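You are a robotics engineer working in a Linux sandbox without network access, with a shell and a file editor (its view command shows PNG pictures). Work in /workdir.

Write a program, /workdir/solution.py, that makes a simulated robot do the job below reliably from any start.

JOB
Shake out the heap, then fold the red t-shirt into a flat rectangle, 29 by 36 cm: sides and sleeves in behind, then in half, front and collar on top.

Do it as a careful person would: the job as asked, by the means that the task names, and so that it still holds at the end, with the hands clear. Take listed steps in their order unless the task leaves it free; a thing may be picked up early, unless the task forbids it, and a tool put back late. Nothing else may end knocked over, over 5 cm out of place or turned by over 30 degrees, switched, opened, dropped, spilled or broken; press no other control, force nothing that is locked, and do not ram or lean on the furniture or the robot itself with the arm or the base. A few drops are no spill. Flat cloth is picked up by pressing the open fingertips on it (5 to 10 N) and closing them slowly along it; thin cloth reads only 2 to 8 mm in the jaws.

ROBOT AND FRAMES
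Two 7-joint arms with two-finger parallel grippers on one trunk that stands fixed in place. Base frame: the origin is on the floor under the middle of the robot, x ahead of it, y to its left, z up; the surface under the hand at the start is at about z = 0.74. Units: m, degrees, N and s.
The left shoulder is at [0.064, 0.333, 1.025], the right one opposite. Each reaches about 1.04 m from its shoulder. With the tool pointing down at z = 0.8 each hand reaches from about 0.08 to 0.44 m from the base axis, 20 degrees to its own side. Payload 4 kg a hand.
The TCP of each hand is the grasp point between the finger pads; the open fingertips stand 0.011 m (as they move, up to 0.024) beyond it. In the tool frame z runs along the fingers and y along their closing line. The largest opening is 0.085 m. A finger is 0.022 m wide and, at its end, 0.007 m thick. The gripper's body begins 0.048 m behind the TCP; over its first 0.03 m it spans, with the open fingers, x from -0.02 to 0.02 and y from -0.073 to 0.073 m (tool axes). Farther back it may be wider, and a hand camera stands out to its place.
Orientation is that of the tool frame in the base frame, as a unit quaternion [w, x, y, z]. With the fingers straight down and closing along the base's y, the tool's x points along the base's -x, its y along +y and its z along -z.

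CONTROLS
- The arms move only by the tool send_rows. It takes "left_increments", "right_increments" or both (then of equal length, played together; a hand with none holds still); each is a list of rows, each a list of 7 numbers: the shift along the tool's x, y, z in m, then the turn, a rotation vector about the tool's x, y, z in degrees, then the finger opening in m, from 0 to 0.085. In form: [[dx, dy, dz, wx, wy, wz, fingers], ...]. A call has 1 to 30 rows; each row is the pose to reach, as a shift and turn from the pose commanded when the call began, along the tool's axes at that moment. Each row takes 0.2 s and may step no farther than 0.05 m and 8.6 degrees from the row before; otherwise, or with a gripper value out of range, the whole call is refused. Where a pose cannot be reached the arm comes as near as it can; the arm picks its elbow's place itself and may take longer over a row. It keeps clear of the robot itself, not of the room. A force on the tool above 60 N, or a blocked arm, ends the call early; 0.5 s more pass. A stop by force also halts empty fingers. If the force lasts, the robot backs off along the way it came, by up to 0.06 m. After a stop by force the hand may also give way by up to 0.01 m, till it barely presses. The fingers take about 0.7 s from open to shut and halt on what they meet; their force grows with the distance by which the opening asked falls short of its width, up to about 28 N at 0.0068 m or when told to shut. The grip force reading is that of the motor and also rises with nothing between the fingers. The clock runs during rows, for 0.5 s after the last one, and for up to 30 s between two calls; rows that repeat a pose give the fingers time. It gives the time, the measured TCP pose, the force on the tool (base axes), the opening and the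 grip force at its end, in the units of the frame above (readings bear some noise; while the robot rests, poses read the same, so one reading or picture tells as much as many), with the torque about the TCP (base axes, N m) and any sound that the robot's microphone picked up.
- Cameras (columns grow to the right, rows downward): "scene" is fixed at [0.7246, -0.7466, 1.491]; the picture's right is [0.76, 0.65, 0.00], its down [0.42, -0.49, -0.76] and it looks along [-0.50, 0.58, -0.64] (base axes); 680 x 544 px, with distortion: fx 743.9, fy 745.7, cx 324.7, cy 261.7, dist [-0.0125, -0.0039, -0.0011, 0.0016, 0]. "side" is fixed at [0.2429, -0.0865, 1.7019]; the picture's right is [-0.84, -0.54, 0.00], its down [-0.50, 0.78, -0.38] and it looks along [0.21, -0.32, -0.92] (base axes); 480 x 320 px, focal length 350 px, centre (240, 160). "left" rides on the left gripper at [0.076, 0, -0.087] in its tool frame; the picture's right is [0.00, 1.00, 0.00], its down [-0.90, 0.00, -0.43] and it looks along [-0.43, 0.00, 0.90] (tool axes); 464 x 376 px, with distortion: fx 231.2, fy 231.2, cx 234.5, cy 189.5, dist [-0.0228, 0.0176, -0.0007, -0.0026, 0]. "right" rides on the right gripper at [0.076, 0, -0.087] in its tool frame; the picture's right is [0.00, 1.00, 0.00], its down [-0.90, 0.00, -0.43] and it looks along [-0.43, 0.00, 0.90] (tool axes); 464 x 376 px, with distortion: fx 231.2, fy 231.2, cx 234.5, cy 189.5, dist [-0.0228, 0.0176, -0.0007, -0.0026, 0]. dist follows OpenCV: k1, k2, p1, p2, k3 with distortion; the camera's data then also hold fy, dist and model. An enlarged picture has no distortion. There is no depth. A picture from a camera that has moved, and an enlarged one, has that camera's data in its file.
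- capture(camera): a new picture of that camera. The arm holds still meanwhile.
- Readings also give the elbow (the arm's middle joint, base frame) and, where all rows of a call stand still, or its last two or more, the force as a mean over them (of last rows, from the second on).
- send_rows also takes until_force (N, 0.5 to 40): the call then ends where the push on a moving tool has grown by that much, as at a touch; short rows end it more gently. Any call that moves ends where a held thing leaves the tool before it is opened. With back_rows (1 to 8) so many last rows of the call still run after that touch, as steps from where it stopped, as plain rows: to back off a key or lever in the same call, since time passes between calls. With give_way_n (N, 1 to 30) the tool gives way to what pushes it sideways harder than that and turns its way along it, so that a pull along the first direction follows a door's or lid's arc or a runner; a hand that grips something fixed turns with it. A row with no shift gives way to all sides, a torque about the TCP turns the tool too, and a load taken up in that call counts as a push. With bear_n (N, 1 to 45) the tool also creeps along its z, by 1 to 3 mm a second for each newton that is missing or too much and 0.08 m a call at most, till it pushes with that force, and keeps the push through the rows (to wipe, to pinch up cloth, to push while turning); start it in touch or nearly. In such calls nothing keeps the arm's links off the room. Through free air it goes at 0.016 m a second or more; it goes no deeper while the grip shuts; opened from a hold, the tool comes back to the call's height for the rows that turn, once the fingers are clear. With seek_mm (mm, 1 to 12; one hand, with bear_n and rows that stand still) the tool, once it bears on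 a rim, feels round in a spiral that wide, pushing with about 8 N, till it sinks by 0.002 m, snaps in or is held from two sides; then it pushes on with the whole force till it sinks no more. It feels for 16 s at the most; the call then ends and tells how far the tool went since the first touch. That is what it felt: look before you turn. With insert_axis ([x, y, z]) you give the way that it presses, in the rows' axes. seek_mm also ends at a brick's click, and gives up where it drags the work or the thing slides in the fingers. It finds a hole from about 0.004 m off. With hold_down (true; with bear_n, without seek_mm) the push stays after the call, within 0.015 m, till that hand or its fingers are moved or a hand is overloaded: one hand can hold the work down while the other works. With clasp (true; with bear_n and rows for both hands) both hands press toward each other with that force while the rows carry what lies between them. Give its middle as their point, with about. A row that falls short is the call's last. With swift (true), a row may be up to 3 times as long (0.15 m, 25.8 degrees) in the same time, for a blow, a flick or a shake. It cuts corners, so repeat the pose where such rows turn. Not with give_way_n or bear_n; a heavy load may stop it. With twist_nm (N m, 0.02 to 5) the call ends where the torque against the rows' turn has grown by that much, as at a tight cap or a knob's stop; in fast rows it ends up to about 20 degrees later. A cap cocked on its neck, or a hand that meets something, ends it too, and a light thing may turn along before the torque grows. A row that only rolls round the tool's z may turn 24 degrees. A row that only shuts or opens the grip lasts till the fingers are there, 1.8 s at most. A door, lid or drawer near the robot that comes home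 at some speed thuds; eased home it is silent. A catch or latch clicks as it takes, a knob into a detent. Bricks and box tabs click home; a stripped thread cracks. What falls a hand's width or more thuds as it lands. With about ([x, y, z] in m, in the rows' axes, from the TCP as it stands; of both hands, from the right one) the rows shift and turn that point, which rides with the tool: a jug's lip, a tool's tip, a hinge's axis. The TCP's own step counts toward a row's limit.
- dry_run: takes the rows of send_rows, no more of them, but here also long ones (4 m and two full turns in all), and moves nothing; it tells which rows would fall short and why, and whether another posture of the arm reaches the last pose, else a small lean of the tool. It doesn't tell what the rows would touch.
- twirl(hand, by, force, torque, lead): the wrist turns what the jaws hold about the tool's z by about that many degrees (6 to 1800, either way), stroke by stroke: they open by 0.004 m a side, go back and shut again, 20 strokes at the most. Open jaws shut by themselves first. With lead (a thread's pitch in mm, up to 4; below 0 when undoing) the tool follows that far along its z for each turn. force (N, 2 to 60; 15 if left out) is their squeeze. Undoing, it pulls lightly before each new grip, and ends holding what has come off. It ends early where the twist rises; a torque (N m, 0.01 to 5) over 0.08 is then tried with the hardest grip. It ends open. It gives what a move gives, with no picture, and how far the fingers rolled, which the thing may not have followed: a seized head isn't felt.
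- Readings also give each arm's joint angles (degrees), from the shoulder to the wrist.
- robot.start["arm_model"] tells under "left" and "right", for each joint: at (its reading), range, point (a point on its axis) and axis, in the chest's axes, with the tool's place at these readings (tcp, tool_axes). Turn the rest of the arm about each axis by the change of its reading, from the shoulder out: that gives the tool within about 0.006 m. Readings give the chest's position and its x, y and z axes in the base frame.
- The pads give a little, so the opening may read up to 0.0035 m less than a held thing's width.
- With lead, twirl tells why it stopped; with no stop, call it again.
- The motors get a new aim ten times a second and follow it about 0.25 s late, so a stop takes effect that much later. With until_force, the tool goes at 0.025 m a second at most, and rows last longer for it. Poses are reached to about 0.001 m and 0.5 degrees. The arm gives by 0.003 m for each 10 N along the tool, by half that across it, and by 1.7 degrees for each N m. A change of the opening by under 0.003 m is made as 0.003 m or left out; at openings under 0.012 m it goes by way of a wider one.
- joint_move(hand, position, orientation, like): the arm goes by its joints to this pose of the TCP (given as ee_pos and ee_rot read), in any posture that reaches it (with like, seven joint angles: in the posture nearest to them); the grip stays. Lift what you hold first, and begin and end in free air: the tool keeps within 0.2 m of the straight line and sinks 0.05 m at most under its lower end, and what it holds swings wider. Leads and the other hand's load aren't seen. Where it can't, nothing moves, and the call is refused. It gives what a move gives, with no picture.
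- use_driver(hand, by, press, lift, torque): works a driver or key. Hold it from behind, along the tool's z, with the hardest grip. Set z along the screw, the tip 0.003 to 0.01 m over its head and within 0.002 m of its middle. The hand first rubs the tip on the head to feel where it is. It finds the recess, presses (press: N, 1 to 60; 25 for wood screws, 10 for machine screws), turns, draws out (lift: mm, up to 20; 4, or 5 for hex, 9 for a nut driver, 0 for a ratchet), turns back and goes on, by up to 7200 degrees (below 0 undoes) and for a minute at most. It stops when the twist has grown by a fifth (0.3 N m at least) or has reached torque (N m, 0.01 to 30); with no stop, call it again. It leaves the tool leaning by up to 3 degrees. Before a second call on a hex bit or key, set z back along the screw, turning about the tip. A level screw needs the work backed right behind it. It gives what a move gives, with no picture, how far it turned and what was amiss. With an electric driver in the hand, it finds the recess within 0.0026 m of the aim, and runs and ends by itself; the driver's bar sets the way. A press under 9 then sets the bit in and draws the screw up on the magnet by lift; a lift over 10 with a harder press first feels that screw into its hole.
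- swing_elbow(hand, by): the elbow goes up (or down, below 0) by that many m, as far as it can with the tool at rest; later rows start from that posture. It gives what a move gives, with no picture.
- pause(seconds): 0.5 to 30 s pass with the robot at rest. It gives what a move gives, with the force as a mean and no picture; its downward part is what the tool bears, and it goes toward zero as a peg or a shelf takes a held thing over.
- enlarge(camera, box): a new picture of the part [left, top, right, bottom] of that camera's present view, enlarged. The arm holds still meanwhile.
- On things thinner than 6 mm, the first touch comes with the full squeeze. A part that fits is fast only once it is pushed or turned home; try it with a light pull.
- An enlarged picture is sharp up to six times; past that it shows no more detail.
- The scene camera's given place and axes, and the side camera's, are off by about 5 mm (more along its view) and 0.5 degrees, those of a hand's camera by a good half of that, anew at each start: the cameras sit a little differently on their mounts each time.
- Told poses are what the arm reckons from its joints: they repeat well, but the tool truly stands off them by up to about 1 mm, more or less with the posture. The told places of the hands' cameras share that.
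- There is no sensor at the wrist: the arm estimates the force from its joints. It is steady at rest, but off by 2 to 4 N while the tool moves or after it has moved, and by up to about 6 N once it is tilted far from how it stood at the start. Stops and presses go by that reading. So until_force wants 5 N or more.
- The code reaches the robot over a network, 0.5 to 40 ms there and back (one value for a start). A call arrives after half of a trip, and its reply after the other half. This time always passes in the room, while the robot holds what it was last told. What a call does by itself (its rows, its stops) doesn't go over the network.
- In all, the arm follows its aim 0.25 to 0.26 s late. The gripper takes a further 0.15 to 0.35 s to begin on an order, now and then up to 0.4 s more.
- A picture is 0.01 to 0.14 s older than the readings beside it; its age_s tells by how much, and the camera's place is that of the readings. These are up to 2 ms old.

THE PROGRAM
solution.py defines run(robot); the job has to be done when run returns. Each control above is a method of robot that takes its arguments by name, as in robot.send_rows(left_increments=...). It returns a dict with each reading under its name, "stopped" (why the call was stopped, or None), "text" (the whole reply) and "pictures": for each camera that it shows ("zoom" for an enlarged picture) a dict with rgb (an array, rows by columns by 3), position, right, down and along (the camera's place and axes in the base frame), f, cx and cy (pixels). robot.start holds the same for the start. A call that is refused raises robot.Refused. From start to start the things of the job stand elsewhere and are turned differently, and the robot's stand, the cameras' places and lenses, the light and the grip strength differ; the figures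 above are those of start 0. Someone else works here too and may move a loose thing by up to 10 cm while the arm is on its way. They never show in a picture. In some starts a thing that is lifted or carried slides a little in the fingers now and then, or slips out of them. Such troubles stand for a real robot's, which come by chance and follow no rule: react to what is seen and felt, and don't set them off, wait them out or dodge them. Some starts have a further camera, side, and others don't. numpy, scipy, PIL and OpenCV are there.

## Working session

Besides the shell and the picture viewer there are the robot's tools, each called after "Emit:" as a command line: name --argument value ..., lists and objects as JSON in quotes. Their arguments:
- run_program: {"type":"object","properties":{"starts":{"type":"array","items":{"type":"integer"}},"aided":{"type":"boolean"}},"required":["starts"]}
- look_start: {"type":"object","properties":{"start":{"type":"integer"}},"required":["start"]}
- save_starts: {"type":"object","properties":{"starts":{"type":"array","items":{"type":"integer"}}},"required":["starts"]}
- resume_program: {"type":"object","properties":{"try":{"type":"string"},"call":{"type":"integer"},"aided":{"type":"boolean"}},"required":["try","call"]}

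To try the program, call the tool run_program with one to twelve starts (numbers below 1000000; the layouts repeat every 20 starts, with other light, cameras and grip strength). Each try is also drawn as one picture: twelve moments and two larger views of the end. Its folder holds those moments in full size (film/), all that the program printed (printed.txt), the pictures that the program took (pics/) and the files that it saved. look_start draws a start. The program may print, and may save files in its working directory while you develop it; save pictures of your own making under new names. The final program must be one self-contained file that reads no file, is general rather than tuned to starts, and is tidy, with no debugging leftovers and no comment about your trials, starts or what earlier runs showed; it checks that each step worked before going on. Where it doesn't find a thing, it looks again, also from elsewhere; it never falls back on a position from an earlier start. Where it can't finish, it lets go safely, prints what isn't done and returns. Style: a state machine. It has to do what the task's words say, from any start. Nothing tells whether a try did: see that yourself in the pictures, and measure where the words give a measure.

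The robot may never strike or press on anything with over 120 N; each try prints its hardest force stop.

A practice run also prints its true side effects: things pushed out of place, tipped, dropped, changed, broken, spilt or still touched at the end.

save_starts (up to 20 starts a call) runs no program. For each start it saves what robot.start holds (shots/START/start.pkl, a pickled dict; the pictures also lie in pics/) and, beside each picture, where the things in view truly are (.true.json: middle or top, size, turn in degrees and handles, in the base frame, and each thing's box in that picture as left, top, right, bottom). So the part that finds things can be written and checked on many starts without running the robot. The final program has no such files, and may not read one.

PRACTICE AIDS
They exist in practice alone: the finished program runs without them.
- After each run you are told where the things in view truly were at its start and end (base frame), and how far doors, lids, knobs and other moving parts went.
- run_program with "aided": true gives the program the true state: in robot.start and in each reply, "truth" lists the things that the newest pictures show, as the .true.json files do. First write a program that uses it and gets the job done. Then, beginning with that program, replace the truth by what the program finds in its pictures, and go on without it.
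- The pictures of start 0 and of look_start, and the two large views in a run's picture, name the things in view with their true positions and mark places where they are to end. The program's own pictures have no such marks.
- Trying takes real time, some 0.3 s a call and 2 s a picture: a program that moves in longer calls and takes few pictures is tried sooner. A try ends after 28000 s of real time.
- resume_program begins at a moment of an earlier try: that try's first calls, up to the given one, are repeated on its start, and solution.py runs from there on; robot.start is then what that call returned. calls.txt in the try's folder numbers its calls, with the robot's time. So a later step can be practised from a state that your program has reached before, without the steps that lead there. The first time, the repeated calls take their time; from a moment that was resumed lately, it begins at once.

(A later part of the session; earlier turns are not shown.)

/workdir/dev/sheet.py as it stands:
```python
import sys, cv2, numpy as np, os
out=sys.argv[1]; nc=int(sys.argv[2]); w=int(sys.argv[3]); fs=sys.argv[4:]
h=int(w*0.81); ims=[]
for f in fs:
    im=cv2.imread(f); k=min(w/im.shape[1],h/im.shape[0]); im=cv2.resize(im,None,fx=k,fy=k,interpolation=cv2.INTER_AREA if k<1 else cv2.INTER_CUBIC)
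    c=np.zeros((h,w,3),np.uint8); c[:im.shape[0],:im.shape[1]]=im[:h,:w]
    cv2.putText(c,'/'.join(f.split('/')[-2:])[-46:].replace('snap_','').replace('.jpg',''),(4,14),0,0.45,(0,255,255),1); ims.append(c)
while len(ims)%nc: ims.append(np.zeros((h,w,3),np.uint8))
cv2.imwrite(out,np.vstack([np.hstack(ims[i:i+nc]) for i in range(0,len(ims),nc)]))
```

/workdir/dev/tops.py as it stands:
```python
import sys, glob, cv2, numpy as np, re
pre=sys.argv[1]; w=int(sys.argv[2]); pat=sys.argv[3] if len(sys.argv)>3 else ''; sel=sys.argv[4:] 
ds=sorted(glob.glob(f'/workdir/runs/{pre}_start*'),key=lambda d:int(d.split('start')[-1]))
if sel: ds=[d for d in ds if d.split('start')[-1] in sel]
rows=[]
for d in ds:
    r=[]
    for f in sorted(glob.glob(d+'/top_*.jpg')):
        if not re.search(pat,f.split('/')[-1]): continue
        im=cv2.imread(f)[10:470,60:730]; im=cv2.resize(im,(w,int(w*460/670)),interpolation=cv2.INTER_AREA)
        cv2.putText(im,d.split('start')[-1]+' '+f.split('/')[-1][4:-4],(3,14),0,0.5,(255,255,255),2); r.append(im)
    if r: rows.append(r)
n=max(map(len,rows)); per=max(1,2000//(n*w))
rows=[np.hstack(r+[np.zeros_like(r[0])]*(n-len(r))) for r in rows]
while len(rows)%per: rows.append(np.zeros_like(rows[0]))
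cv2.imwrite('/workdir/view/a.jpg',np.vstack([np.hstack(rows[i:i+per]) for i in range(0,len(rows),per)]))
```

```bash
cd /workdir; python3 dev/tops.py 006 330 'rope|laid' ; for s in 0 1; do echo == $s; cut -c1-230 runs/006_start$s/log.txt; done
```

```text
== 0
jm left 7.7 [-7.2, 0.2, -12.7, 83.3, 2.7, 71.7, -5.6]
jm right 7.2 [-9.5, 0.0, -14.6, 83.7, 2.1, 71.3, -5.5]
[look] rows 5 sim 1.9 real 2 t 16.8 | l [0.3591, 0.1403, 1.3799] F[-0.1, -0.8, -0.7] o0.0851 q[8, -2, -36, 52, 16, 105, -29] | r [0.3597, -0.1796, 1.38] F[-0.9, -1.2, -0.6] o0.0851 q[1, -6, -31, 54, 9, 104, -19]
   TRUTH heap [[0.333, -0.259, 0.743], [0.462, -0.227, 0.741], [0.352, -0.373, 0.741], [0.373, -0.188, 0.741]] neck [0.571, -0.281, 0.743] open 0.13 top 0.871
area 0.039716
[down] rows 11 sim 3.3 real 7 t 20.1 | l [0.3825, -0.351, 0.771] F[0.7, -1.7, 1.2] o0.0456 q[52, 74, -40, 39, 37, 63, 14]
[pinchB] rows 10 sim 4.8 real 59 t 24.9 | l [0.3848, -0.3541, 0.7703] F[1.6, 2.1, 6.7] o0.0042 q[52, 75, -40, 37, 37, 64, 15]
[hang] rows 12 sim 3.1 real 48 t 28.0 | l [0.4547, -0.1574, 1.6346] F[1.7, 0.1, -3.7] o0.0034 q[25, 13, -43, 40, 24, 40, -10] | r [0.2513, -0.6797, 1.1987] F[-0.7, -1.0, -1.9] o0.0851 q[-24, -4, 34, 85, 3, 78, -3]
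[shake] rows 6 sim 2.6 real 34 t 30.6 | l [0.4533, -0.1581, 1.6345] F[1.2, -0.8, -2.4] o0.0034 q[30, 12, -32, 41, 16, 39, -6]
   TRUTH hang [[0.432, -0.154, 0.916], [0.555, -0.154, 1.143], [0.446, -0.198, 1.647], [0.575, -0.167, 0.98]] neck [0.413, -0.226, 1.289] open 0.07 top 1.649
[rope] rows 17 sim 4.8 real 74 t 35.4 | l [0.4499, 0.4279, 0.8004] F[-0.2, -1.1, 0.1] o0.003 q[-11, 34, 5, 114, -5, 33, 4] | r [0.36, -0.2504, 1.2998] F[-0.3, -0.4, -1.1] o0.0851 q[0, -17, -11, 80, -2, 87, -4]
   TRUTH rope [[0.398, -0.273, 0.755], [0.527, -0.045, 0.76], [0.466, 0.407, 0.79], [0.55, -0.201, 0.756]] neck [0.369, 0.087, 0.743] open 0.31 top 0.795
area 0.09882
L 0.6941544640784211
[down] rows 8 sim 3.2 real 34 t 38.6 | r [0.3998, -0.2441, 0.7709] F[0.6, -1.0, -0.6] o0.0452 q[12, 34, -2, 124, 4, 22, 55]
[pinchB] rows 10 sim 4.1 real 51 t 42.7 | r [0.402, -0.2424, 0.7659] F[1.7, -2.4, 6.6] o0.0046 q[13, 35, -2, 124, 4, 20, 54]
span 0.6728079740906763
[release] rows 6 sim 2.5 real 37 t 45.2 | l [0.4494, 0.4291, 0.9487] F[1.0, -0.2, 0.2] o0.0604 q[-10, 18, 6, 103, -2, 58, 2]
[hang] rows 12 sim 3.2 real 48 t 48.4 | l [0.2487, 0.6792, 1.2003] F[0.2, -0.6, 0.9] o0.0851 q[-30, -4, 29, 85, 3, 78, -2] | r [0.4537, 0.1572, 1.6374] F[-1.7, -2.0, 0.0] o0.0042 q[42, 11, -14, 40, 7, 39, -3]
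[shake] rows 6 sim 2.6 real 27 t 51.0 | r [0.4538, 0.1566, 1.6377] F[-3.2, -2.7, -0.2] o0.0042 q[41, 11, -15, 40, 7, 40, -3]
   TRUTH hang [[0.468, 0.158, 1.615], [0.525, 0.19, 1.289], [0.415, 0.206, 0.927], [0.532, 0.089, 1.157]] neck [0.412, 0.152, 1.011] open 0.06 top 1.67
[rope] rows 16 sim 4.5 real 54 t 55.5 | l [0.3594, 0.1302, 1.3006] F[0.4, -0.2, -1.2] o0.0851 q[-4, -12, -33, 75, 0, 86, -13] | r [0.4527, -0.5958, 0.7985] F[-0.3, -1.3, -0.2] o0.0042 q[-10, 45, 39, 101, -37, 48, 31]
   TRUTH rope [[0.429, -0.592, 0.787], [0.492, -0.324, 0.745], [0.425, 0.102, 0.751], [0.465, -0.325, 0.741]] neck [0.408, -0.019, 0.746] open 0.29 top 0.798
area 0.091908
L 0.70385377032449
[down] rows 9 sim 2.5 real 25 t 58.0 | l [0.4429, 0.0896, 0.7703] F[0.1, -1.0, 0.0] o0.0452 q[16, 44, -25, 104, 29, 38, 38]
[pinchB] rows 10 sim 5.3 real 62 t 63.3 | l [0.4431, 0.0875, 0.7675] F[-0.1, -0.2, 6.4] o0.0046 q[16, 45, -24, 104, 29, 37, 37]
span 0.6836734966341755
[lift2] rows 11 sim 2.9 real 35 t 66.2 | l [0.4712, 0.3109, 1.358] F[2.6, -1.1, -3.0] o0.0042 q[-5, -26, -5, 105, -2, 32, 0] | r [0.4665, -0.3514, 1.3612] F[-1.4, -1.5, -0.8] o0.0042 q[25, -29, 13, 105, 26, 35, -20]
STOPPED  stopped in row 3 (left hand): the force on the tool changed by as much as was asked; the commanded pose now lies on the row's line, as far along as the tool got
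[stretch] rows 3 sim 3.3 real 25 t 69.5 | l [0.4723, 0.3665, 1.3557] F[-0.4, -4.2, -2.7] o0.0042 q[5, -27, 10, 105, -5, 32, 10] | r [0.4679, -0.4085, 1.3591] F[-1.8, 2.5, -2.0] o0.0046 q[34, -32, 26, 104, 26, 36, -11]
   short left 0.038 0.5 [0.471 0.404 1.358]
   short right 0.036 0.6 [ 0.467 -0.445  1.361]
W 0.763019948130369
[] rows 1 sim 0.8 real 6 t 70.3 | l [0.4693, 0.3627, 1.3608] F[1.1, -3.1, -3.5] o0.0042 q[2, -27, 7, 104, -4, 33, 8] | r [0.4696, -0.4014, 1.3603] F[-1.1, 1.4, -2.0] o0.0046 q[31, -31, 24, 104, 26, 35, -14]
[shake] rows 6 sim 2.9 real 25 t 73.2 | l [0.4695, 0.3622, 1.3606] F[1.1, -5.1, -2.7] o0.0042 q[2, -26, 7, 104, -4, 33, 8] | r [0.4693, -0.4018, 1.3605] F[-0.6, 1.1, -1.3] o0.0046 q[30, -31, 23, 104, 22, 36, -11]
   TRUTH hang2 [[0.472, -0.413, 1.335], [0.564, -0.101, 1.137], [0.494, 0.363, 1.347], [0.445, -0.117, 0.983]] neck [0.531, 0.215, 1.133] open 0.16 top 1.388
[lay] rows 12 sim 7.1 real 53 t 80.3 | l [0.7671, 0.3601, 0.7895] F[-0.5, -3.1, -0.1] o0.0042 q[1, 68, 15, 38, -15, 72, 8] | r [0.7636, -0.4027, 0.7857] F[-0.8, 3.2, -0.7] o0.0046 q[162, -72, 141, 37, 38, 76, -6]
[open] rows 4 sim 2.1 real 20 t 82.4 | l [0.7758, 0.3619, 0.7938] F[0.8, -0.5, 0.1] o0.0399 q[1, 70, 15, 32, -15, 76, 7] | r [0.773, -0.4072, 0.792] F[-0.3, -1.4, 0.1] o0.0403 q[163, -73, 141, 33, 38, 78, -4]
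[look] rows 10 sim 3.6 real 9 t 86.0 | l [0.3612, 0.1384, 1.3793] F[-1.1, -0.3, -0.8] o0.0851 q[46, -2, -2, 52, 20, 106, -31] | r [0.361, -0.1822, 1.3811] F[-0.6, -1.6, -0.6] o0.0851 q[134, 16, 139, 56, -17, 105, 2]
jm right 8.5 [16.3, -5.9, -18.2, 54.9, 11.3, 103.2, -21.5]
   TRUTH laid [[0.803, -0.427, 0.76], [0.58, -0.104, 0.742], [0.798, 0.368, 0.755], [0.412, -0.126, 0.742]] neck [0.57, 0.217, 0.742] open 0.55 top 0.771
area 0.182128
[down] rows 11 sim 4.0 real 12 t 98.5 | l [0.4323, -0.1149, 0.7709] F[0.0, -1.2, -0.3] o0.0452 q[48, 53, -4, 76, 5, 51, -63] | r [0.8029, -0.3983, 0.7714] F[0.0, -0.4, -1.0] o0.0452 q[-3, 69, 1, 39, 5, 62, -29]
[pinchB] rows 10 sim 8.7 real 91 t 107.2 | l [0.4348, -0.1164, 0.7664] F[0.3, -0.8, 7.0] o0.008 q[48, 54, -4, 76, 5, 51, -62] | r [0.8087, -0.399, 0.7685] F[0.1, 0.1, 7.2] o0.0049 q[-3, 70, 1, 37, 5, 63, -29]
[lift2] rows 12 sim 3.4 real 27 t 110.6 | l [0.4722, 0.2063, 1.5145] F[1.5, -1.4, -2.4] o0.0042 q[18, -11, -16, 64, 34, 67, -32] | r [0.4725, -0.2429, 1.5127] F[-1.2, -1.8, -2.1] o0.0049 q[4, -15, -16, 67, 19, 61, -20]
STOPPED  stopped in row 2 (left hand): the force on the tool changed by as much as was asked; the commanded pose now lies on the row's line, as far along as the tool got
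[stretch] rows 4 sim 3.2 real 27 t 113.8 | l [0.4726, 0.2575, 1.5152] F[0.7, -5.4, -2.9] o0.0042 q[20, -15, -5, 67, 25, 62, -22] | r [0.473, -0.2949, 1.5134] F[-1.5, 2.4, -1.6] o0.0049 q[7, -17, -3, 69, 10, 59, -10]
   short left 0.114 0.7 [0.472 0.372 1.514]
   short right 0.114 0.7 [ 0.472 -0.409  1.513]
W 0.5404030774715145
[] rows 1 sim 0.7 real 6 t 114.5 | l [0.4698, 0.2517, 1.5202] F[0.4, -2.8, -1.8] o0.0042 q[19, -14, -7, 66, 27, 64, -24] | r [0.4694, -0.2911, 1.5201] F[-1.1, 1.6, -0.6] o0.0049 q[7, -16, -5, 67, 12, 61, -11]
[shake] rows 6 sim 2.7 real 20 t 117.2 | l [0.4698, 0.2514, 1.5194] F[2.1, -3.5, -2.9] o0.0042 q[20, -14, -7, 66, 27, 64, -24] | r [0.4694, -0.2914, 1.5201] F[-1.6, 1.3, -1.2] o0.0049 q[31, -16, 6, 67, 28, 64, -20]
   TRUTH hang2 [[0.501, -0.293, 1.518], [0.483, -0.335, 1.109], [0.492, 0.101, 0.889], [0.477, 0.252, 1.497]] neck [0.502, 0.281, 1.192] open 0.12 top 1.533
[lay] rows 14 sim 4.1 real 32 t 121.3 | l [0.8647, 0.2499, 0.7899] F[-0.2, -3.7, 0.3] o0.0042 q[8, 71, 5, 34, -3, 55, -6] | r [0.8633, -0.2914, 0.7881] F[-0.7, 1.7, -1.5] o0.0049 q[8, 70, 20, 37, -22, 54, 5]
[open] rows 4 sim 1.3 real 9 t 122.6 | l [0.8737, 0.2527, 0.7929] F[0.5, 0.0, -0.6] o0.0399 q[7, 73, 5, 29, -3, 58, -6] | r [0.8727, -0.2934, 0.7909] F[-0.8, -0.2, -0.6] o0.0395 q[8, 73, 21, 30, -21, 59, 3]
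[look] rows 10 sim 3.8 real 12 t 126.4 | l [0.3599, 0.1419, 1.3789] F[1.4, 0.7, -0.5] o0.0851 q[36, -2, -11, 52, 19, 105, -30] | r [0.3571, -0.1818, 1.3778] F[0.0, -1.0, -0.9] o0.0851 q[48, -7, 6, 57, 18, 104, -27]
   TRUTH laid2 [[0.898, -0.304, 0.753], [0.524, -0.339, 0.742], [0.264, 0.12, 0.745], [0.883, 0.253, 0.774]] neck [0.585, 0.302, 0.742] open 0.89 top 0.776
area 0.302848
face up False axis [-0.198  0.98 ]
[down] rows 11 sim 5.2 real 11 t 131.6 | l [0.7409, 0.2923, 0.7706] F[-0.5, -0.2, -0.7] o0.0452 q[-1, 68, -12, 43, 12, 70, -86] | r [0.434, 0.2321, 0.7704] F[0.1, -1.3, -1.2] o0.0452 q[54, 66, -6, 46, 6, 68, 64]
[pinchB] rows 10 sim 8.5 real 66 t 140.1 | l [0.7418, 0.2939, 0.7665] F[-0.8, -2.2, 7.3] o0.0034 q[-1, 68, -12, 44, 12, 69, -86] | r [0.4367, 0.2353, 0.7664] F[1.2, -2.0, 6.6] o0.0034 q[54, 67, -6, 45, 6, 68, 64]
[lift2] rows 16 sim 4.0 real 36 t 144.1 | l [0.4724, 0.1194, 1.5349] F[0.2, -5.8, -2.1] o0.003 q[15, 1, -44, 51, 55, 81, -42] | r [0.4713, -0.1607, 1.5351] F[-2.7, 3.9, -2.0] o0.0034 q[63, -5, 8, 56, 52, 79, -40]
STOPPED  stopped in row 1 (left hand): the force on the tool changed by as much as was asked; the commanded pose now lies on the row's line, as far along as the tool got
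[stretch] rows 3 sim 1.4 real 8 t 145.5 | l [0.4679, 0.1223, 1.5336] F[1.1, -8.0, -1.7] o0.003 q[13, -2, -42, 52, 50, 78, -40] | r [0.4702, -0.1665, 1.5346] F[-1.8, 6.0, -1.7] o0.0034 q[63, -6, 8, 56, 51, 78, -39]
   short left 0.112 1.4 [0.472 0.234 1.535]
   short right 0.109 0.8 [ 0.471 -0.275  1.535]
W 0.27681088968388984
[] rows 1 sim 0.7 real 5 t 146.2 | l [0.4707, 0.1196, 1.5404] F[1.9, -5.2, -2.2] o0.003 q[17, 2, -46, 49, 58, 83, -43] | r [0.471, -0.1598, 1.5407] F[-2.7, 3.2, -1.4] o0.0034 q[63, -4, 6, 55, 54, 80, -41]
[shake] rows 6 sim 2.4 real 17 t 148.6 | l [0.4701, 0.1194, 1.5396] F[1.1, -7.1, -2.9] o0.003 q[20, 2, -43, 48, 59, 84, -43] | r [0.4716, -0.1596, 1.5404] F[-1.3, 3.1, -1.5] o0.0034 q[57, -4, 2, 54, 52, 80, -40]
   TRUTH hang2 [[0.484, 0.089, 0.902], [0.381, -0.161, 0.922], [0.47, -0.047, 1.393], [0.566, 0.076, 1.343]] neck [0.485, 0.012, 1.535] open 0.12 top 1.561
[lay] rows 14 sim 4.0 real 25 t 152.6 | l [0.2421, 0.119, 1.4438] F[0.4, -5.8, -1.6] o0.003 q[25, -11, -57, 59, 48, 109, -58] | r [0.2415, -0.1587, 1.3994] F[-1.9, 3.6, -0.7] o0.0034 q[41, -19, -36, 75, 42, 101, -61]
   short left 0.917 24.5 [0.88  0.118 0.785]
   short right 0.886 26.8 [ 0.88  -0.158  0.785]
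[open] rows 4 sim 2.1 real 18 t 154.7 | l [0.2528, 0.1212, 1.449] F[2.1, -0.2, -0.4] o0.0399 q[24, -10, -56, 58, 49, 109, -57] | r [0.2517, -0.1583, 1.4028] F[-1.0, -2.4, -0.9] o0.0403 q[41, -19, -34, 74, 42, 100, -59]
[look] rows 3 sim 2.2 real 4 t 156.9 | l [0.3594, 0.1399, 1.3803] F[1.3, 0.8, -0.7] o0.0851 q[21, -2, -25, 51, 18, 105, -30] | r [0.3595, -0.1803, 1.3801] F[0.1, -2.1, 0.1] o0.0851 q[42, -6, 1, 56, 17, 104, -26]
   TRUTH laid3 [[0.273, 0.094, 0.741], [0.195, -0.147, 0.736], [0.297, -0.128, 0.764], [0.353, 0.067, 0.741]] neck [0.381, -0.121, 0.763] open 0.25 top 0.815
area 0.08236
face up True axis [ 0.841 -0.541]
== 1
jm left 8.2 [-16.7, 0.4, -21.8, 83.2, 2.2, 71.6, -5.2]
jm right 7.6 [-4.5, 0.1, -9.7, 83.7, 2.2, 71.4, -5.7]
[look] rows 5 sim 2.3 real 3 t 18.1 | l [0.3607, 0.1395, 1.3795] F[-0.2, -2.1, 0.3] o0.0853 q[-1, -2, -46, 51, 17, 105, -29] | r [0.3609, -0.18, 1.3802] F[2.0, -0.9, -0.4] o0.0853 q[6, -6, -26, 55, 10, 103, -20]
   TRUTH heap [[0.363, -0.125, 0.742], [0.395, -0.145, 0.742], [0.36, -0.254, 0.76], [0.372, -0.211, 0.743]] neck [0.511, -0.165, 0.829] open 0.11 top 0.887
area 0.040324
[down] rows 11 sim 2.6 real 5 t 20.7 | l [0.3722, -0.0745, 1.1055] F[0.0, -2.0, 0.8] o0.0452 q[31, 29, -50, 69, 36, 89, -86]
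   short left 0.379 19.2 [ 0.381 -0.251  0.77 ]
[pinchA] rows 4 sim 2.2 real 3 t 22.9 | l [0.3747, -0.0742, 1.0946] F[-0.4, -1.4, 0.0] o0.0 q[31, 29, -50, 70, 36, 87, -86]
   short left 0.011 0.2 [ 0.372 -0.074  1.105]
[letgo] rows 1 sim 2.2 real 3 t 25.1 | l [0.3748, -0.0741, 1.0947] F[-0.2, -1.3, 0.3] o0.0499 q[31, 29, -50, 70, 36, 87, -86] | r [0.3593, -0.1798, 1.3801] F[2.5, 0.1, -0.1] o0.0504 q[6, -6, -26, 55, 10, 103, -20]
[look] rows 5 sim 2.0 real 2 t 27.1 | l [0.36, 0.1404, 1.3797] F[-1.7, -3.9, 0.3] o0.0853 q[-1, -2, -44, 51, 16, 105, -28] | r [0.3597, -0.1803, 1.3802] F[1.4, 0.7, -1.0] o0.0853 q[6, -6, -26, 55, 9, 103, -20]
   TRUTH heap [[0.363, -0.125, 0.742], [0.395, -0.145, 0.742], [0.36, -0.254, 0.76], [0.372, -0.211, 0.743]] neck [0.511, -0.165, 0.829] open 0.11 top 0.887
area 0.0403
[down] rows 11 sim 3.3 real 13 t 30.4 | l [0.5644, -0.1882, 0.7708] F[1.8, -1.8, 0.7] o0.0452 q[36, 74, -41, 39, 45, 71, -39]
[pinchA] rows 4 sim 3.3 real 41 t 33.7 | l [0.5664, -0.191, 0.769] F[0.1, -3.3, 6.8] o0.0052 q[37, 74, -41, 38, 45, 71, -38]
[hang] rows 12 sim 3.2 real 48 t 36.9 | l [0.4499, -0.1594, 1.6337] F[-0.6, -1.8, -1.5] o0.0047 q[17, 16, -63, 41, 42, 42, -18] | r [0.2474, -0.6792, 1.2007] F[0.7, 0.4, 1.1] o0.0853 q[-19, -5, 38, 85, 4, 79, -4]
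[shake] rows 6 sim 2.8 real 40 t 39.7 | l [0.4503, -0.1605, 1.6334] F[-1.1, -2.0, -1.8] o0.0047 q[33, 12, -30, 41, 18, 40, -8]
   TRUTH hang [[0.389, -0.134, 1.038], [0.492, -0.167, 1.062], [0.47, -0.216, 1.317], [0.416, -0.234, 1.301]] neck [0.447, -0.161, 1.57] open 0.07 top 1.64
[rope] rows 17 sim 4.8 real 74 t 44.5 | l [0.4536, 0.4272, 0.7994] F[-0.4, -2.3, 0.6] o0.0044 q[-10, 34, 5, 114, -6, 33, 6] | r [0.359, -0.2507, 1.2989] F[0.4, 0.0, -0.1] o0.0853 q[4, -17, -9, 80, 0, 87, -6]
   TRUTH rope [[0.359, 0.069, 0.742], [0.44, 0.035, 0.741], [0.428, 0.174, 0.807], [0.324, 0.154, 0.771]] neck [0.399, 0.403, 0.791] open 0.21 top 0.818
area 0.071104
L 0.4016784783878768
[down] rows 9 sim 3.2 real 38 t 47.7 | r [0.4399, 0.0452, 0.7708] F[1.1, -0.3, -0.2] o0.0452 q[32, 51, -22, 87, 24, 47, 12]
[pinchA] rows 4 sim 6.1 real 99 t 53.8 | r [0.4416, 0.0463, 0.7679] F[1.8, 1.3, 6.9] o0.0036 q[32, 51, -22, 87, 24, 46, 12]
span 0.38247378995167763
[release] rows 6 sim 2.5 real 38 t 56.3 | l [0.4528, 0.4282, 0.9486] F[-0.4, -2.5, 1.8] o0.0603 q[-9, 19, 7, 103, -3, 58, 3]
[hang] rows 10 sim 3.3 real 48 t 59.6 | l [0.2512, 0.6792, 1.2008] F[-0.8, -1.4, -1.5] o0.0853 q[-29, -4, 30, 85, 3, 78, -2] | r [0.4533, 0.1648, 1.6343] F[-1.5, 0.2, -4.0] o0.0023 q[38, 12, -24, 39, 14, 40, -6]
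[shake] rows 6 sim 2.7 real 23 t 62.3 | r [0.4523, 0.1657, 1.6341] F[0.2, 1.3, -2.8] o0.0023 q[38, 12, -23, 39, 14, 41, -6]
   TRUTH hang [[0.395, 0.264, 1.187], [0.445, 0.19, 1.603], [0.423, 0.203, 1.08], [0.359, 0.201, 0.869]] neck [0.529, 0.189, 0.922] open 0.1 top 1.631
[rope] rows 16 sim 4.5 real 41 t 66.8 | l [0.3604, 0.1316, 1.2996] F[0.3, -3.2, -1.3] o0.0853 q[-3, -12, -32, 75, 1, 86, -14] | r [0.4522, -0.5964, 0.7963] F[1.0, 0.3, -1.1] o0.0023 q[-17, 42, 27, 100, -27, 44, 23]
   TRUTH rope [[0.332, -0.204, 0.742], [0.427, -0.566, 0.775], [0.386, -0.094, 0.75], [0.414, 0.119, 0.744]] neck [0.504, 0.075, 0.753] open 0.36 top 0.823
area 0.12362000000000001
L 0.7171026425833334
[down] rows 8 sim 2.9 real 28 t 69.7 | l [0.4006, 0.1005, 0.7714] F[0.8, -0.9, 0.9] o0.0452 q[18, 41, -24, 113, 30, 32, 2]
[pinchA] rows 4 sim 3.1 real 22 t 72.8 | l [0.4017, 0.0994, 0.7666] F[0.9, -1.2, 6.5] o0.0039 q[18, 42, -23, 112, 30, 32, 2]
span 0.698273613993827
[lift2] rows 10 sim 3.3 real 35 t 76.1 | l [0.4686, 0.3181, 1.3555] F[-1.2, -2.2, -2.9] o0.0039 q[-11, -27, -6, 105, -12, 32, 10] | r [0.472, -0.3592, 1.3586] F[0.6, -1.1, -2.6] o0.0023 q[13, -27, 11, 105, 9, 32, -4]
STOPPED  stopped in row 2 (left hand): the force on the tool changed by as much as was asked; the commanded pose now lies on the row's line, as far along as the tool got
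[stretch] rows 2 sim 4.1 real 23 t 80.2 | l [0.4687, 0.3939, 1.3546] F[-2.6, -6.6, -2.1] o0.0039 q[1, -26, 13, 105, -16, 33, 23] | r [0.4723, -0.4363, 1.3598] F[1.0, 3.9, -3.6] o0.0036 q[26, -30, 30, 103, 6, 34, 9]
   short left 0.01 0.5 [0.469 0.404 1.355]
W 0.8182240902310653
[] rows 1 sim 0.7 real 6 t 80.9 | l [0.4703, 0.3899, 1.3599] F[-2.8, -5.1, -2.9] o0.0039 q[-1, -26, 11, 104, -15, 33, 21] | r [0.4694, -0.4301, 1.359] F[0.6, 3.1, -1.5] o0.0031 q[22, -30, 26, 104, 7, 33, 6]
[shake] rows 6 sim 2.9 real 23 t 83.8 | l [0.47, 0.3896, 1.3594] F[0.1, -6.1, -4.0] o0.0039 q[0, -26, 12, 104, -14, 33, 20] | r [0.4698, -0.4296, 1.3584] F[1.0, 4.1, -3.6] o0.0031 q[34, -32, 28, 103, 24, 36, -9]
   TRUTH hang2 [[0.491, -0.071, 1.081], [0.47, -0.405, 1.338], [0.476, -0.128, 0.923], [0.49, 0.391, 1.339]] neck [0.525, 0.213, 1.061] open 0.13 top 1.378
[lay] rows 12 sim 5.5 real 35 t 89.3 | l [0.7645, 0.3894, 0.7887] F[-0.7, -5.3, -0.5] o0.0039 q[0, 68, 19, 38, -18, 73, 12] | r [0.7635, -0.431, 0.7871] F[2.5, 3.3, 0.2] o0.0031 q[159, -74, 135, 36, 44, 78, -4]
[open] rows 4 sim 2.1 real 15 t 91.4 | l [0.7739, 0.3915, 0.796] F[-0.5, -2.0, -0.6] o0.04 q[-1, 70, 19, 33, -18, 76, 11] | r [0.7725, -0.4322, 0.7943] F[0.1, -1.1, -0.9] o0.04 q[161, -75, 134, 31, 44, 80, -2]
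[look] rows 10 sim 4.1 real 5 t 95.5 | l [0.3636, 0.1388, 1.3806] F[-0.9, -2.1, -0.2] o0.0853 q[48, -2, 0, 51, 20, 106, -31] | r [0.3611, -0.1812, 1.38] F[0.6, 1.1, -0.9] o0.0853 q[127, 19, 139, 56, -22, 107, 6]
jm right 8.4 [17.3, -5.6, -18.0, 54.3, 12.0, 103.9, -22.0]
   TRUTH laid [[0.516, -0.044, 0.749], [0.771, -0.357, 0.742], [0.377, -0.131, 0.742], [0.768, 0.41, 0.759]] neck [0.492, 0.23, 0.742] open 0.6 top 0.775
area 0.20262000000000002
[down] rows 11 sim 3.9 real 11 t 107.8 | l [0.3985, -0.1109, 0.7723] F[1.1, -3.3, 1.3] o0.0452 q[51, 50, -2, 82, 2, 48, -53] | r [0.7811, -0.3238, 0.7713] F[0.3, -1.0, 0.3] o0.0452 q[1, 68, -2, 40, 6, 65, -28]
[pinchA] rows 4 sim 3.4 real 30 t 111.2 | l [0.3994, -0.1115, 0.7665] F[0.0, -2.2, 7.8] o0.0039 q[51, 51, -2, 82, 2, 47, -53] | r [0.7842, -0.3231, 0.7681] F[1.0, 3.1, 7.6] o0.0047 q[1, 69, -2, 41, 6, 64, -28]
[lift2] rows 12 sim 4.0 real 36 t 115.2 | l [0.4705, 0.1867, 1.5149] F[-1.9, -1.6, -2.1] o0.0036 q[28, -9, -14, 64, 41, 70, -37] | r [0.4769, -0.2304, 1.5146] F[-0.1, -0.2, -2.3] o0.0044 q[5, -13, -18, 65, 22, 63, -22]
STOPPED  stopped in row 2 (right hand): the force on the tool changed by as much as was asked; the commanded pose now lies on the row's line, as far along as the tool got
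[stretch] rows 5 sim 2.9 real 21 t 118.1 | l [0.4696, 0.233, 1.5142] F[-1.1, -6.3, -1.9] o0.0039 q[31, -14, -4, 67, 34, 66, -29] | r [0.4756, -0.2769, 1.5158] F[0.9, 4.1, -2.3] o0.0044 q[8, -15, -6, 67, 13, 61, -13]
   short left 0.134 0.8 [0.47  0.367 1.515]
   short right 0.134 0.7 [ 0.477 -0.411  1.515]
W 0.4979378099337213
[] rows 1 sim 0.8 real 7 t 118.9 | l [0.4716, 0.2296, 1.5202] F[-1.6, -4.2, -2.9] o0.0039 q[30, -13, -6, 66, 37, 66, -32] | r [0.4703, -0.2698, 1.5188] F[-0.1, 1.6, -2.4] o0.0044 q[6, -16, -10, 67, 17, 61, -16]
[shake] rows 6 sim 2.8 real 20 t 121.7 | l [0.4703, 0.2292, 1.5206] F[-0.7, -5.3, -2.0] o0.0039 q[29, -13, -6, 66, 36, 66, -31] | r [0.4707, -0.2701, 1.5186] F[1.4, 2.2, -3.5] o0.0044 q[20, -16, -4, 67, 25, 62, -21]
   TRUTH hang2 [[0.543, -0.277, 1.15], [0.505, -0.278, 1.506], [0.488, 0.229, 1.488], [0.486, 0.073, 0.893]] neck [0.513, 0.265, 1.204] open 0.1 top 1.536
[lay] rows 14 sim 3.9 real 34 t 125.6 | l [0.8595, 0.2293, 0.7879] F[-1.4, -4.5, 0.1] o0.0039 q[11, 69, 8, 40, -6, 49, -6] | r [0.8587, -0.271, 0.7863] F[0.9, 2.0, -0.4] o0.0044 q[7, 70, 9, 38, -8, 53, -2]
[open] rows 4 sim 2.1 real 18 t 127.7 | l [0.8685, 0.2326, 0.7908] F[0.0, -2.3, -0.7] o0.04 q[10, 70, 8, 36, -6, 52, -7] | r [0.8678, -0.2728, 0.7913] F[1.6, -1.8, -0.7] o0.0403 q[7, 71, 9, 33, -8, 56, -2]
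[look] rows 10 sim 3.5 real 14 t 131.2 | l [0.3636, 0.14, 1.3814] F[-1.7, -2.3, -1.1] o0.0848 q[42, -2, -6, 51, 19, 106, -30] | r [0.3622, -0.1818, 1.3805] F[1.5, 0.9, -1.2] o0.0853 q[33, -6, -6, 55, 15, 104, -23]
   TRUTH laid2 [[0.588, -0.261, 0.742], [0.871, -0.274, 0.76], [0.878, 0.224, 0.755], [0.266, 0.076, 0.741]] neck [0.587, 0.276, 0.742] open 0.77 top 0.782
area 0.262032
face up True axis [-0.254  0.967]
[down] rows 11 sim 5.0 real 11 t 136.2 | l [0.7426, 0.2668, 0.7715] F[0.5, -1.7, -1.1] o0.0447 q[3, 68, -8, 42, 8, 71, -87] | r [0.4383, 0.2021, 0.7718] F[1.5, 0.3, 1.0] o0.0452 q[48, 63, -16, 54, 16, 64, 63]
[pinchA] rows 4 sim 3.5 real 27 t 139.7 | l [0.7435, 0.2653, 0.7664] F[-3.2, -3.9, 7.6] o0.0036 q[3, 68, -8, 42, 8, 70, -87] | r [0.4413, 0.2045, 0.7668] F[3.4, 2.1, 7.0] o0.0036 q[48, 64, -16, 54, 16, 63, 62]
[lift2] rows 16 sim 3.9 real 46 t 143.6 | l [0.4715, 0.1226, 1.536] F[-0.2, -7.3, -1.0] o0.0039 q[18, 0, -40, 51, 54, 81, -42] | r [0.4749, -0.1587, 1.5359] F[0.9, 4.7, -3.9] o0.0036 q[49, -4, -3, 54, 48, 78, -37]
STOPPED  stopped in row 1 (right hand): the force on the tool changed by as much as was asked; the commanded pose now lies on the row's line, as far along as the tool got
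[stretch] rows 3 sim 1.8 real 15 t 145.4 | l [0.4691, 0.1355, 1.5353] F[0.6, -7.8, -2.6] o0.0039 q[15, -3, -37, 53, 47, 77, -39] | r [0.4744, -0.1747, 1.5351] F[0.8, 6.7, -3.8] o0.0029 q[53, -6, 3, 56, 47, 76, -36]
   short left 0.103 1.0 [0.471 0.238 1.536]
   short right 0.1 1.0 [ 0.475 -0.275  1.536]
W 0.2982453384017236
[] rows 1 sim 0.8 real 5 t 146.2 | l [0.4722, 0.1303, 1.5404] F[-1.7, -7.9, -0.9] o0.0039 q[18, 0, -41, 50, 55, 82, -42] | r [0.4712, -0.171, 1.5421] F[0.2, 4.3, -4.6] o0.0029 q[54, -5, 0, 54, 52, 79, -40]
[shake] rows 6 sim 2.5 real 19 t 148.7 | l [0.4711, 0.1305, 1.5411] F[0.2, -8.7, -1.9] o0.0039 q[20, 1, -39, 50, 56, 82, -42] | r [0.471, -0.1708, 1.5416] F[1.0, 6.1, -3.6] o0.0029 q[49, -5, -4, 54, 50, 79, -38]
   TRUTH hang2 [[0.439, -0.189, 0.907], [0.444, 0.149, 0.924], [0.53, 0.1, 1.349], [0.48, -0.07, 1.362]] neck [0.496, 0.003, 1.54] open 0.13 top 1.558
[lay] rows 14 sim 2.9 real 21 t 151.6 | l [0.2415, 0.129, 1.4475] F[0.9, -6.4, -1.8] o0.0036 q[26, -12, -54, 59, 47, 109, -57] | r [0.2416, -0.1681, 1.3991] F[1.7, 4.0, -1.3] o0.0029 q[46, -20, -33, 76, 44, 102, -61]
   short left 0.92 26.6 [0.88  0.129 0.785]
   short right 0.886 26.6 [ 0.88  -0.169  0.785]
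[open] rows 4 sim 1.3 real 12 t 152.9 | l [0.2538, 0.1316, 1.453] F[-0.3, -2.1, -1.2] o0.0395 q[26, -11, -53, 57, 47, 109, -55] | r [0.252, -0.1689, 1.4036] F[0.8, -0.6, -1.5] o0.0395 q[45, -19, -31, 75, 44, 102, -60]
[look] rows 3 sim 2.0 real 9 t 154.9 | l [0.3598, 0.1393, 1.3808] F[0.1, -3.4, -1.5] o0.0853 q[25, -2, -22, 51, 18, 105, -30] | r [0.3603, -0.1788, 1.3797] F[1.6, 0.8, -1.7] o0.0853 q[46, -6, 4, 55, 18, 104, -26]
   TRUTH laid3 [[0.271, -0.128, 0.741], [0.265, 0.144, 0.741], [0.293, 0.089, 0.806], [0.247, -0.101, 0.822]] neck [0.212, -0.01, 0.782] open 0.16 top 0.845
area 0.051644
face up True axis [-0.952 -0.306]
```

View /workdir/view/a.jpg

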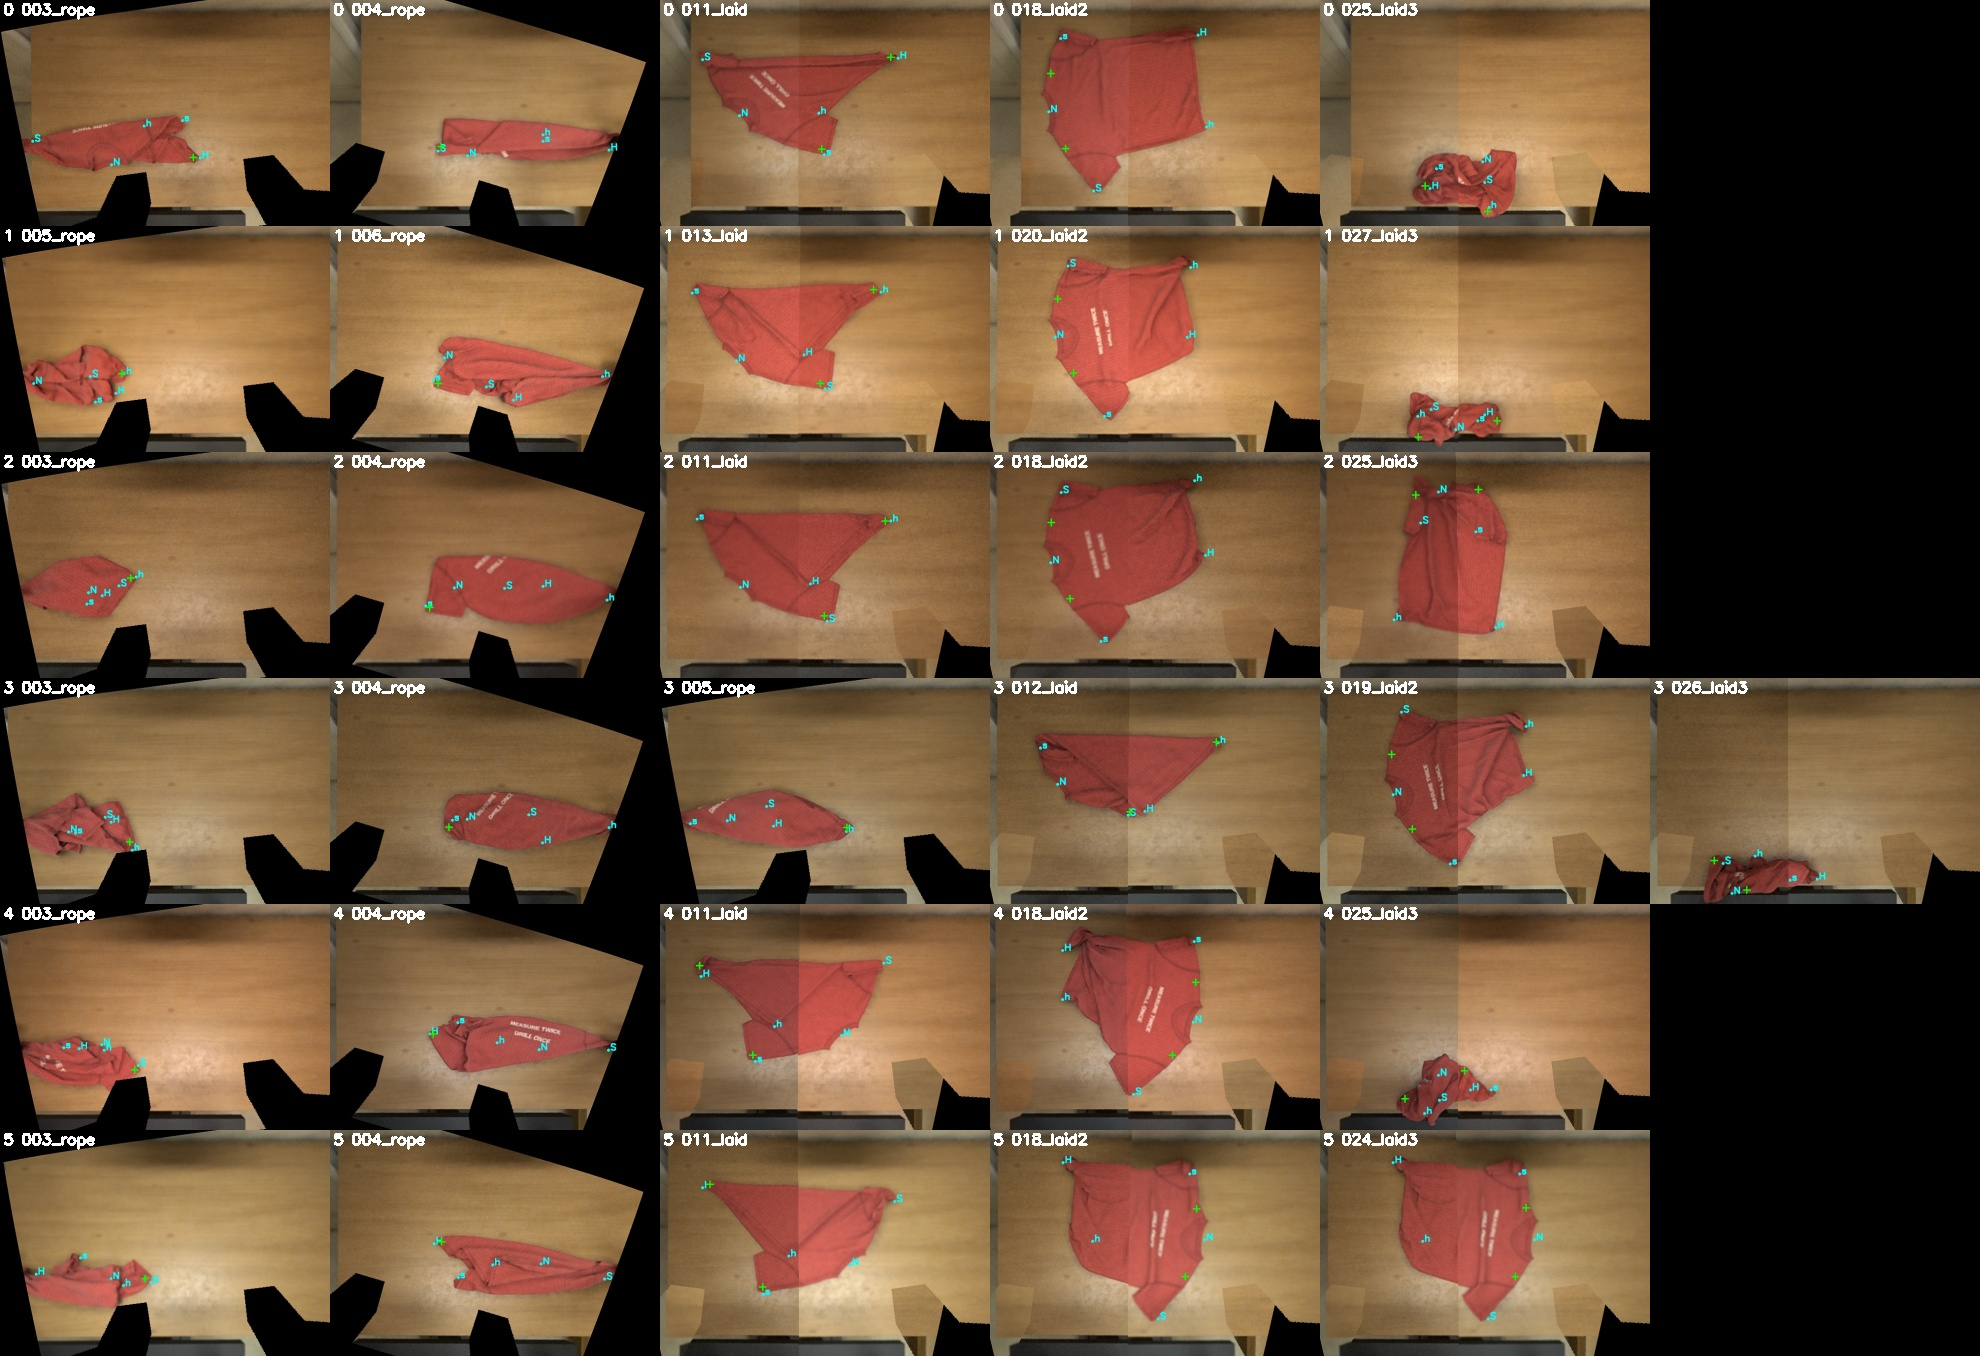

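```bash
cd /workdir; tail -22 runs/006_start2/log.txt | cut -c1-230; tail -12 runs/006_start5/log.txt | cut -c1-230; ls runs/006_start2; python3 dev/sheet.py view/a.jpg 3 660 runs/006_start2/snap_019* runs/006_start0/snap_019*jpg runs/006_start1/snap_021*jpg runs/006_start2/top_025* runs/006_start2/snap_022*jpg runs/006_start2/snap_024*jpg 2>&1 | tail -1
```

```text
   TRUTH laid2 [[0.62, -0.334, 0.755], [0.924, -0.291, 0.749], [0.875, 0.252, 0.77], [0.27, 0.089, 0.744]] neck [0.589, 0.293, 0.742] open 0.84 top 0.782
area 0.29217200000000004
face up True axis [-0.289  0.957]
[down] rows 11 sim 5.5 real 9 t 131.9 | l [0.754, 0.2894, 0.7727] F[2.0, 1.0, -0.6] o0.0452 q[-1, 70, -14, 37, 14, 74, -90] | r [0.4421, 0.2175, 0.7724] F[0.2, -0.7, 1.3] o0.0452 q[52, 64, -7, 49, 7, 66, 68]
[pinchB] rows 10 sim 9.2 real 64 t 141.1 | l [0.7548, 0.2901, 0.7662] F[-0.1, -0.9, 6.2] o0.0036 q[-1, 71, -14, 37, 14, 73, -90] | r [0.4429, 0.2192, 0.7665] F[1.0, -1.2, 8.0] o0.0032 q[53, 65, -7, 49, 7, 66, 67]
[lift2] rows 16 sim 3.9 real 36 t 145.0 | l [0.4691, 0.1242, 1.5339] F[2.9, -5.1, 1.3] o0.004 q[9, -1, -48, 52, 52, 79, -41] | r [0.4772, -0.1695, 1.5325] F[0.5, 6.0, -1.2] o0.0024 q[60, -6, 7, 56, 50, 77, -39]
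   short right 0.01 1.0 [ 0.47 -0.17  1.54]
STOPPED  stopped in row 1 (left hand): the force on the tool changed by as much as was asked; the commanded pose now lies on the row's line, as far along as the tool got
[stretch] rows 3 sim 1.9 real 14 t 146.9 | l [0.4664, 0.1424, 1.5349] F[2.9, -6.3, 1.5] o0.0044 q[5, -5, -41, 54, 42, 74, -36] | r [0.4754, -0.1884, 1.5318] F[1.0, 7.8, -0.6] o0.0032 q[59, -8, 8, 58, 48, 75, -36]
   short left 0.092 0.9 [0.469 0.234 1.534]
   short right 0.091 0.7 [ 0.477 -0.28   1.532]
W 0.3189369275254727
[] rows 1 sim 0.8 real 5 t 147.7 | l [0.4714, 0.1395, 1.5402] F[4.3, -4.3, 2.4] o0.004 q[7, -1, -47, 51, 51, 79, -40] | r [0.4707, -0.1816, 1.5419] F[2.3, 5.7, -1.4] o0.0024 q[59, -6, 6, 56, 51, 78, -38]
[shake] rows 6 sim 2.4 real 17 t 150.1 | l [0.4713, 0.1398, 1.5403] F[4.8, -2.2, 1.8] o0.004 q[9, -1, -45, 51, 51, 79, -40] | r [0.4703, -0.181, 1.5407] F[1.2, 6.1, -1.7] o0.0024 q[58, -6, 5, 56, 51, 78, -38]
   TRUTH hang2 [[0.452, -0.147, 0.907], [0.491, 0.16, 0.946], [0.49, 0.107, 1.367], [0.508, -0.111, 1.343]] neck [0.493, -0.019, 1.548] open 0.12 top 1.577
[lay] rows 14 sim 5.8 real 38 t 155.9 | l [0.8824, 0.1453, 0.7897] F[3.0, -6.1, 1.8] o0.004 q[13, 72, -9, 35, 20, 46, -24] | r [0.8836, -0.1786, 0.7924] F[-0.2, 7.4, 1.4] o0.0028 q[15, 72, 10, 34, -4, 48, -12]
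[open] rows 4 sim 1.3 real 8 t 157.2 | l [0.8931, 0.1545, 0.7899] F[2.1, 0.6, -0.1] o0.04 q[13, 75, -9, 28, 20, 51, -23] | r [0.8942, -0.1847, 0.7944] F[1.1, 0.3, 0.8] o0.0396 q[14, 74, 10, 28, -4, 52, -12]
   short left 0.01 1.4 [0.892 0.145 0.795]
[look] rows 10 sim 2.9 real 9 t 160.1 | l [0.3583, 0.1437, 1.3786] F[2.1, 0.6, 0.2] o0.0852 q[24, -3, -21, 53, 17, 104, -29] | r [0.3615, -0.184, 1.3816] F[0.9, 0.7, 0.8] o0.0848 q[38, -6, -1, 55, 15, 104, -24]
   TRUTH laid3 [[0.325, -0.173, 0.742], [0.357, 0.24, 0.744], [0.752, 0.132, 0.757], [0.716, -0.093, 0.747]] neck [0.878, 0.059, 0.763] open 0.67 top 0.791
area 0.22934800000000002
face up False axis [0.999 0.047]
face up True axis [-0.287 -0.958]
[down] rows 11 sim 4.6 real 4 t 109.6 | l [0.4274, -0.1848, 0.964] F[-0.5, -0.5, -0.2] o0.0447 q[47, 45, -16, 56, 12, 74, 43] | r [0.6732, -0.2852, 0.9399] F[1.3, 0.5, -0.2] o0.0447 q[-2, 45, -15, 60, 13, 73, -74]
   short left 0.206 20.0 [ 0.442 -0.253  0.77 ]
   short right 0.176 10.3 [ 0.719 -0.3    0.77 ]
[pinchA] rows 4 sim 2.0 real 2 t 111.6 | l [0.4277, -0.1857, 0.9518] F[0.5, 0.4, -0.8] o0.0 q[47, 46, -16, 57, 12, 73, 43] | r [0.6736, -0.2851, 0.9285] F[0.5, -0.5, 0.6] o0.0 q[-2, 45, -14, 61, 13, 71, -74]
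   short left 0.012 0.2 [ 0.427 -0.185  0.964]
   short right 0.011 0.0 [ 0.673 -0.285  0.94 ]
[letgo] rows 1 sim 2.3 real 1 t 113.9 | l [0.4278, -0.1856, 0.9508] F[0.3, 0.5, -0.5] o0.0501 q[47, 46, -16, 57, 12, 73, 43] | r [0.6736, -0.2851, 0.9286] F[0.5, -0.5, 0.5] o0.0504 q[-2, 45, -14, 61, 13, 71, -74]
[look] rows 8 sim 2.9 real 2 t 116.8 | l [0.3594, 0.1392, 1.378] F[-1.7, 0.7, -0.6] o0.0849 q[42, -2, -6, 53, 19, 105, -32] | r [0.3621, -0.1804, 1.3799] F[-0.7, -0.5, 0.2] o0.0852 q[4, -6, -28, 54, 9, 103, -19]
   TRUTH laid3 [[0.908, 0.243, 0.767], [0.587, 0.123, 0.741], [0.271, -0.143, 0.742], [0.861, -0.271, 0.76]] neck [0.594, -0.33, 0.742] open 0.78 top 0.776
area 0.26007600000000003
face up True axis [-0.287 -0.958]
calls.txt
film
film.png
log.txt
pics
printed.txt
snap_001_left_heap.jpg
snap_001_left_heap.pkl
snap_002_right_heap.jpg
snap_002_right_heap.pkl
snap_003_right_rope.jpg
snap_003_right_rope.pkl
snap_004_left_rope.jpg
snap_004_left_rope.pkl
snap_005_scene_hang2.jpg
snap_005_scene_hang2.pkl
snap_006_left_laid.jpg
snap_006_left_laid.pkl
snap_007_right_laid.jpg
snap_007_right_laid.pkl
snap_008_left_zoom.jpg
snap_008_left_zoom.pkl
snap_009_left_zoom.jpg
snap_009_left_zoom.pkl
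snap_010_right_zoom.jpg
snap_010_right_zoom.pkl
snap_011_right_zoom.jpg
snap_011_right_zoom.pkl
snap_012_scene_hang2.jpg
snap_012_scene_hang2.pkl
snap_013_left_laid2.jpg
snap_013_left_laid2.pkl
snap_014_right_laid2.jpg
snap_014_right_laid2.pkl
snap_015_left_zoom.jpg
snap_015_left_zoom.pkl
snap_016_left_zoom.jpg
snap_016_left_zoom.pkl
snap_017_right_zoom.jpg
snap_017_right_zoom.pkl
snap_018_right_zoom.jpg
snap_018_right_zoom.pkl
snap_019_scene_hang2.jpg
snap_019_scene_hang2.pkl
snap_020_left_laid3.jpg
snap_020_left_laid3.pkl
snap_021_right_laid3.jpg
snap_021_right_laid3.pkl
snap_022_left_zoom.jpg
snap_022_left_zoom.pkl
snap_023_left_zoom.jpg
snap_023_left_zoom.pkl
snap_024_right_zoom.jpg
snap_024_right_zoom.pkl
snap_025_right_zoom.jpg
snap_025_right_zoom.pkl
solution.py
top_002_heap.jpg
top_003_rope.jpg
top_004_rope.jpg
top_011_laid.jpg
top_018_laid2.jpg
top_025_laid3.jpg
AttributeError: 'NoneType' object has no attribute 'shape'
```

```bash
cd /workdir; python3 dev/sheet.py view/a.jpg 3 640 runs/006_start2/snap_019*jpg runs/006_start0/snap_019*jpg runs/006_start1/snap_021*jpg runs/006_start2/top_025* runs/006_start2/snap_022*jpg runs/006_start2/snap_024*jpg 2>&1 | tail -1
```

```text
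(no output)
```

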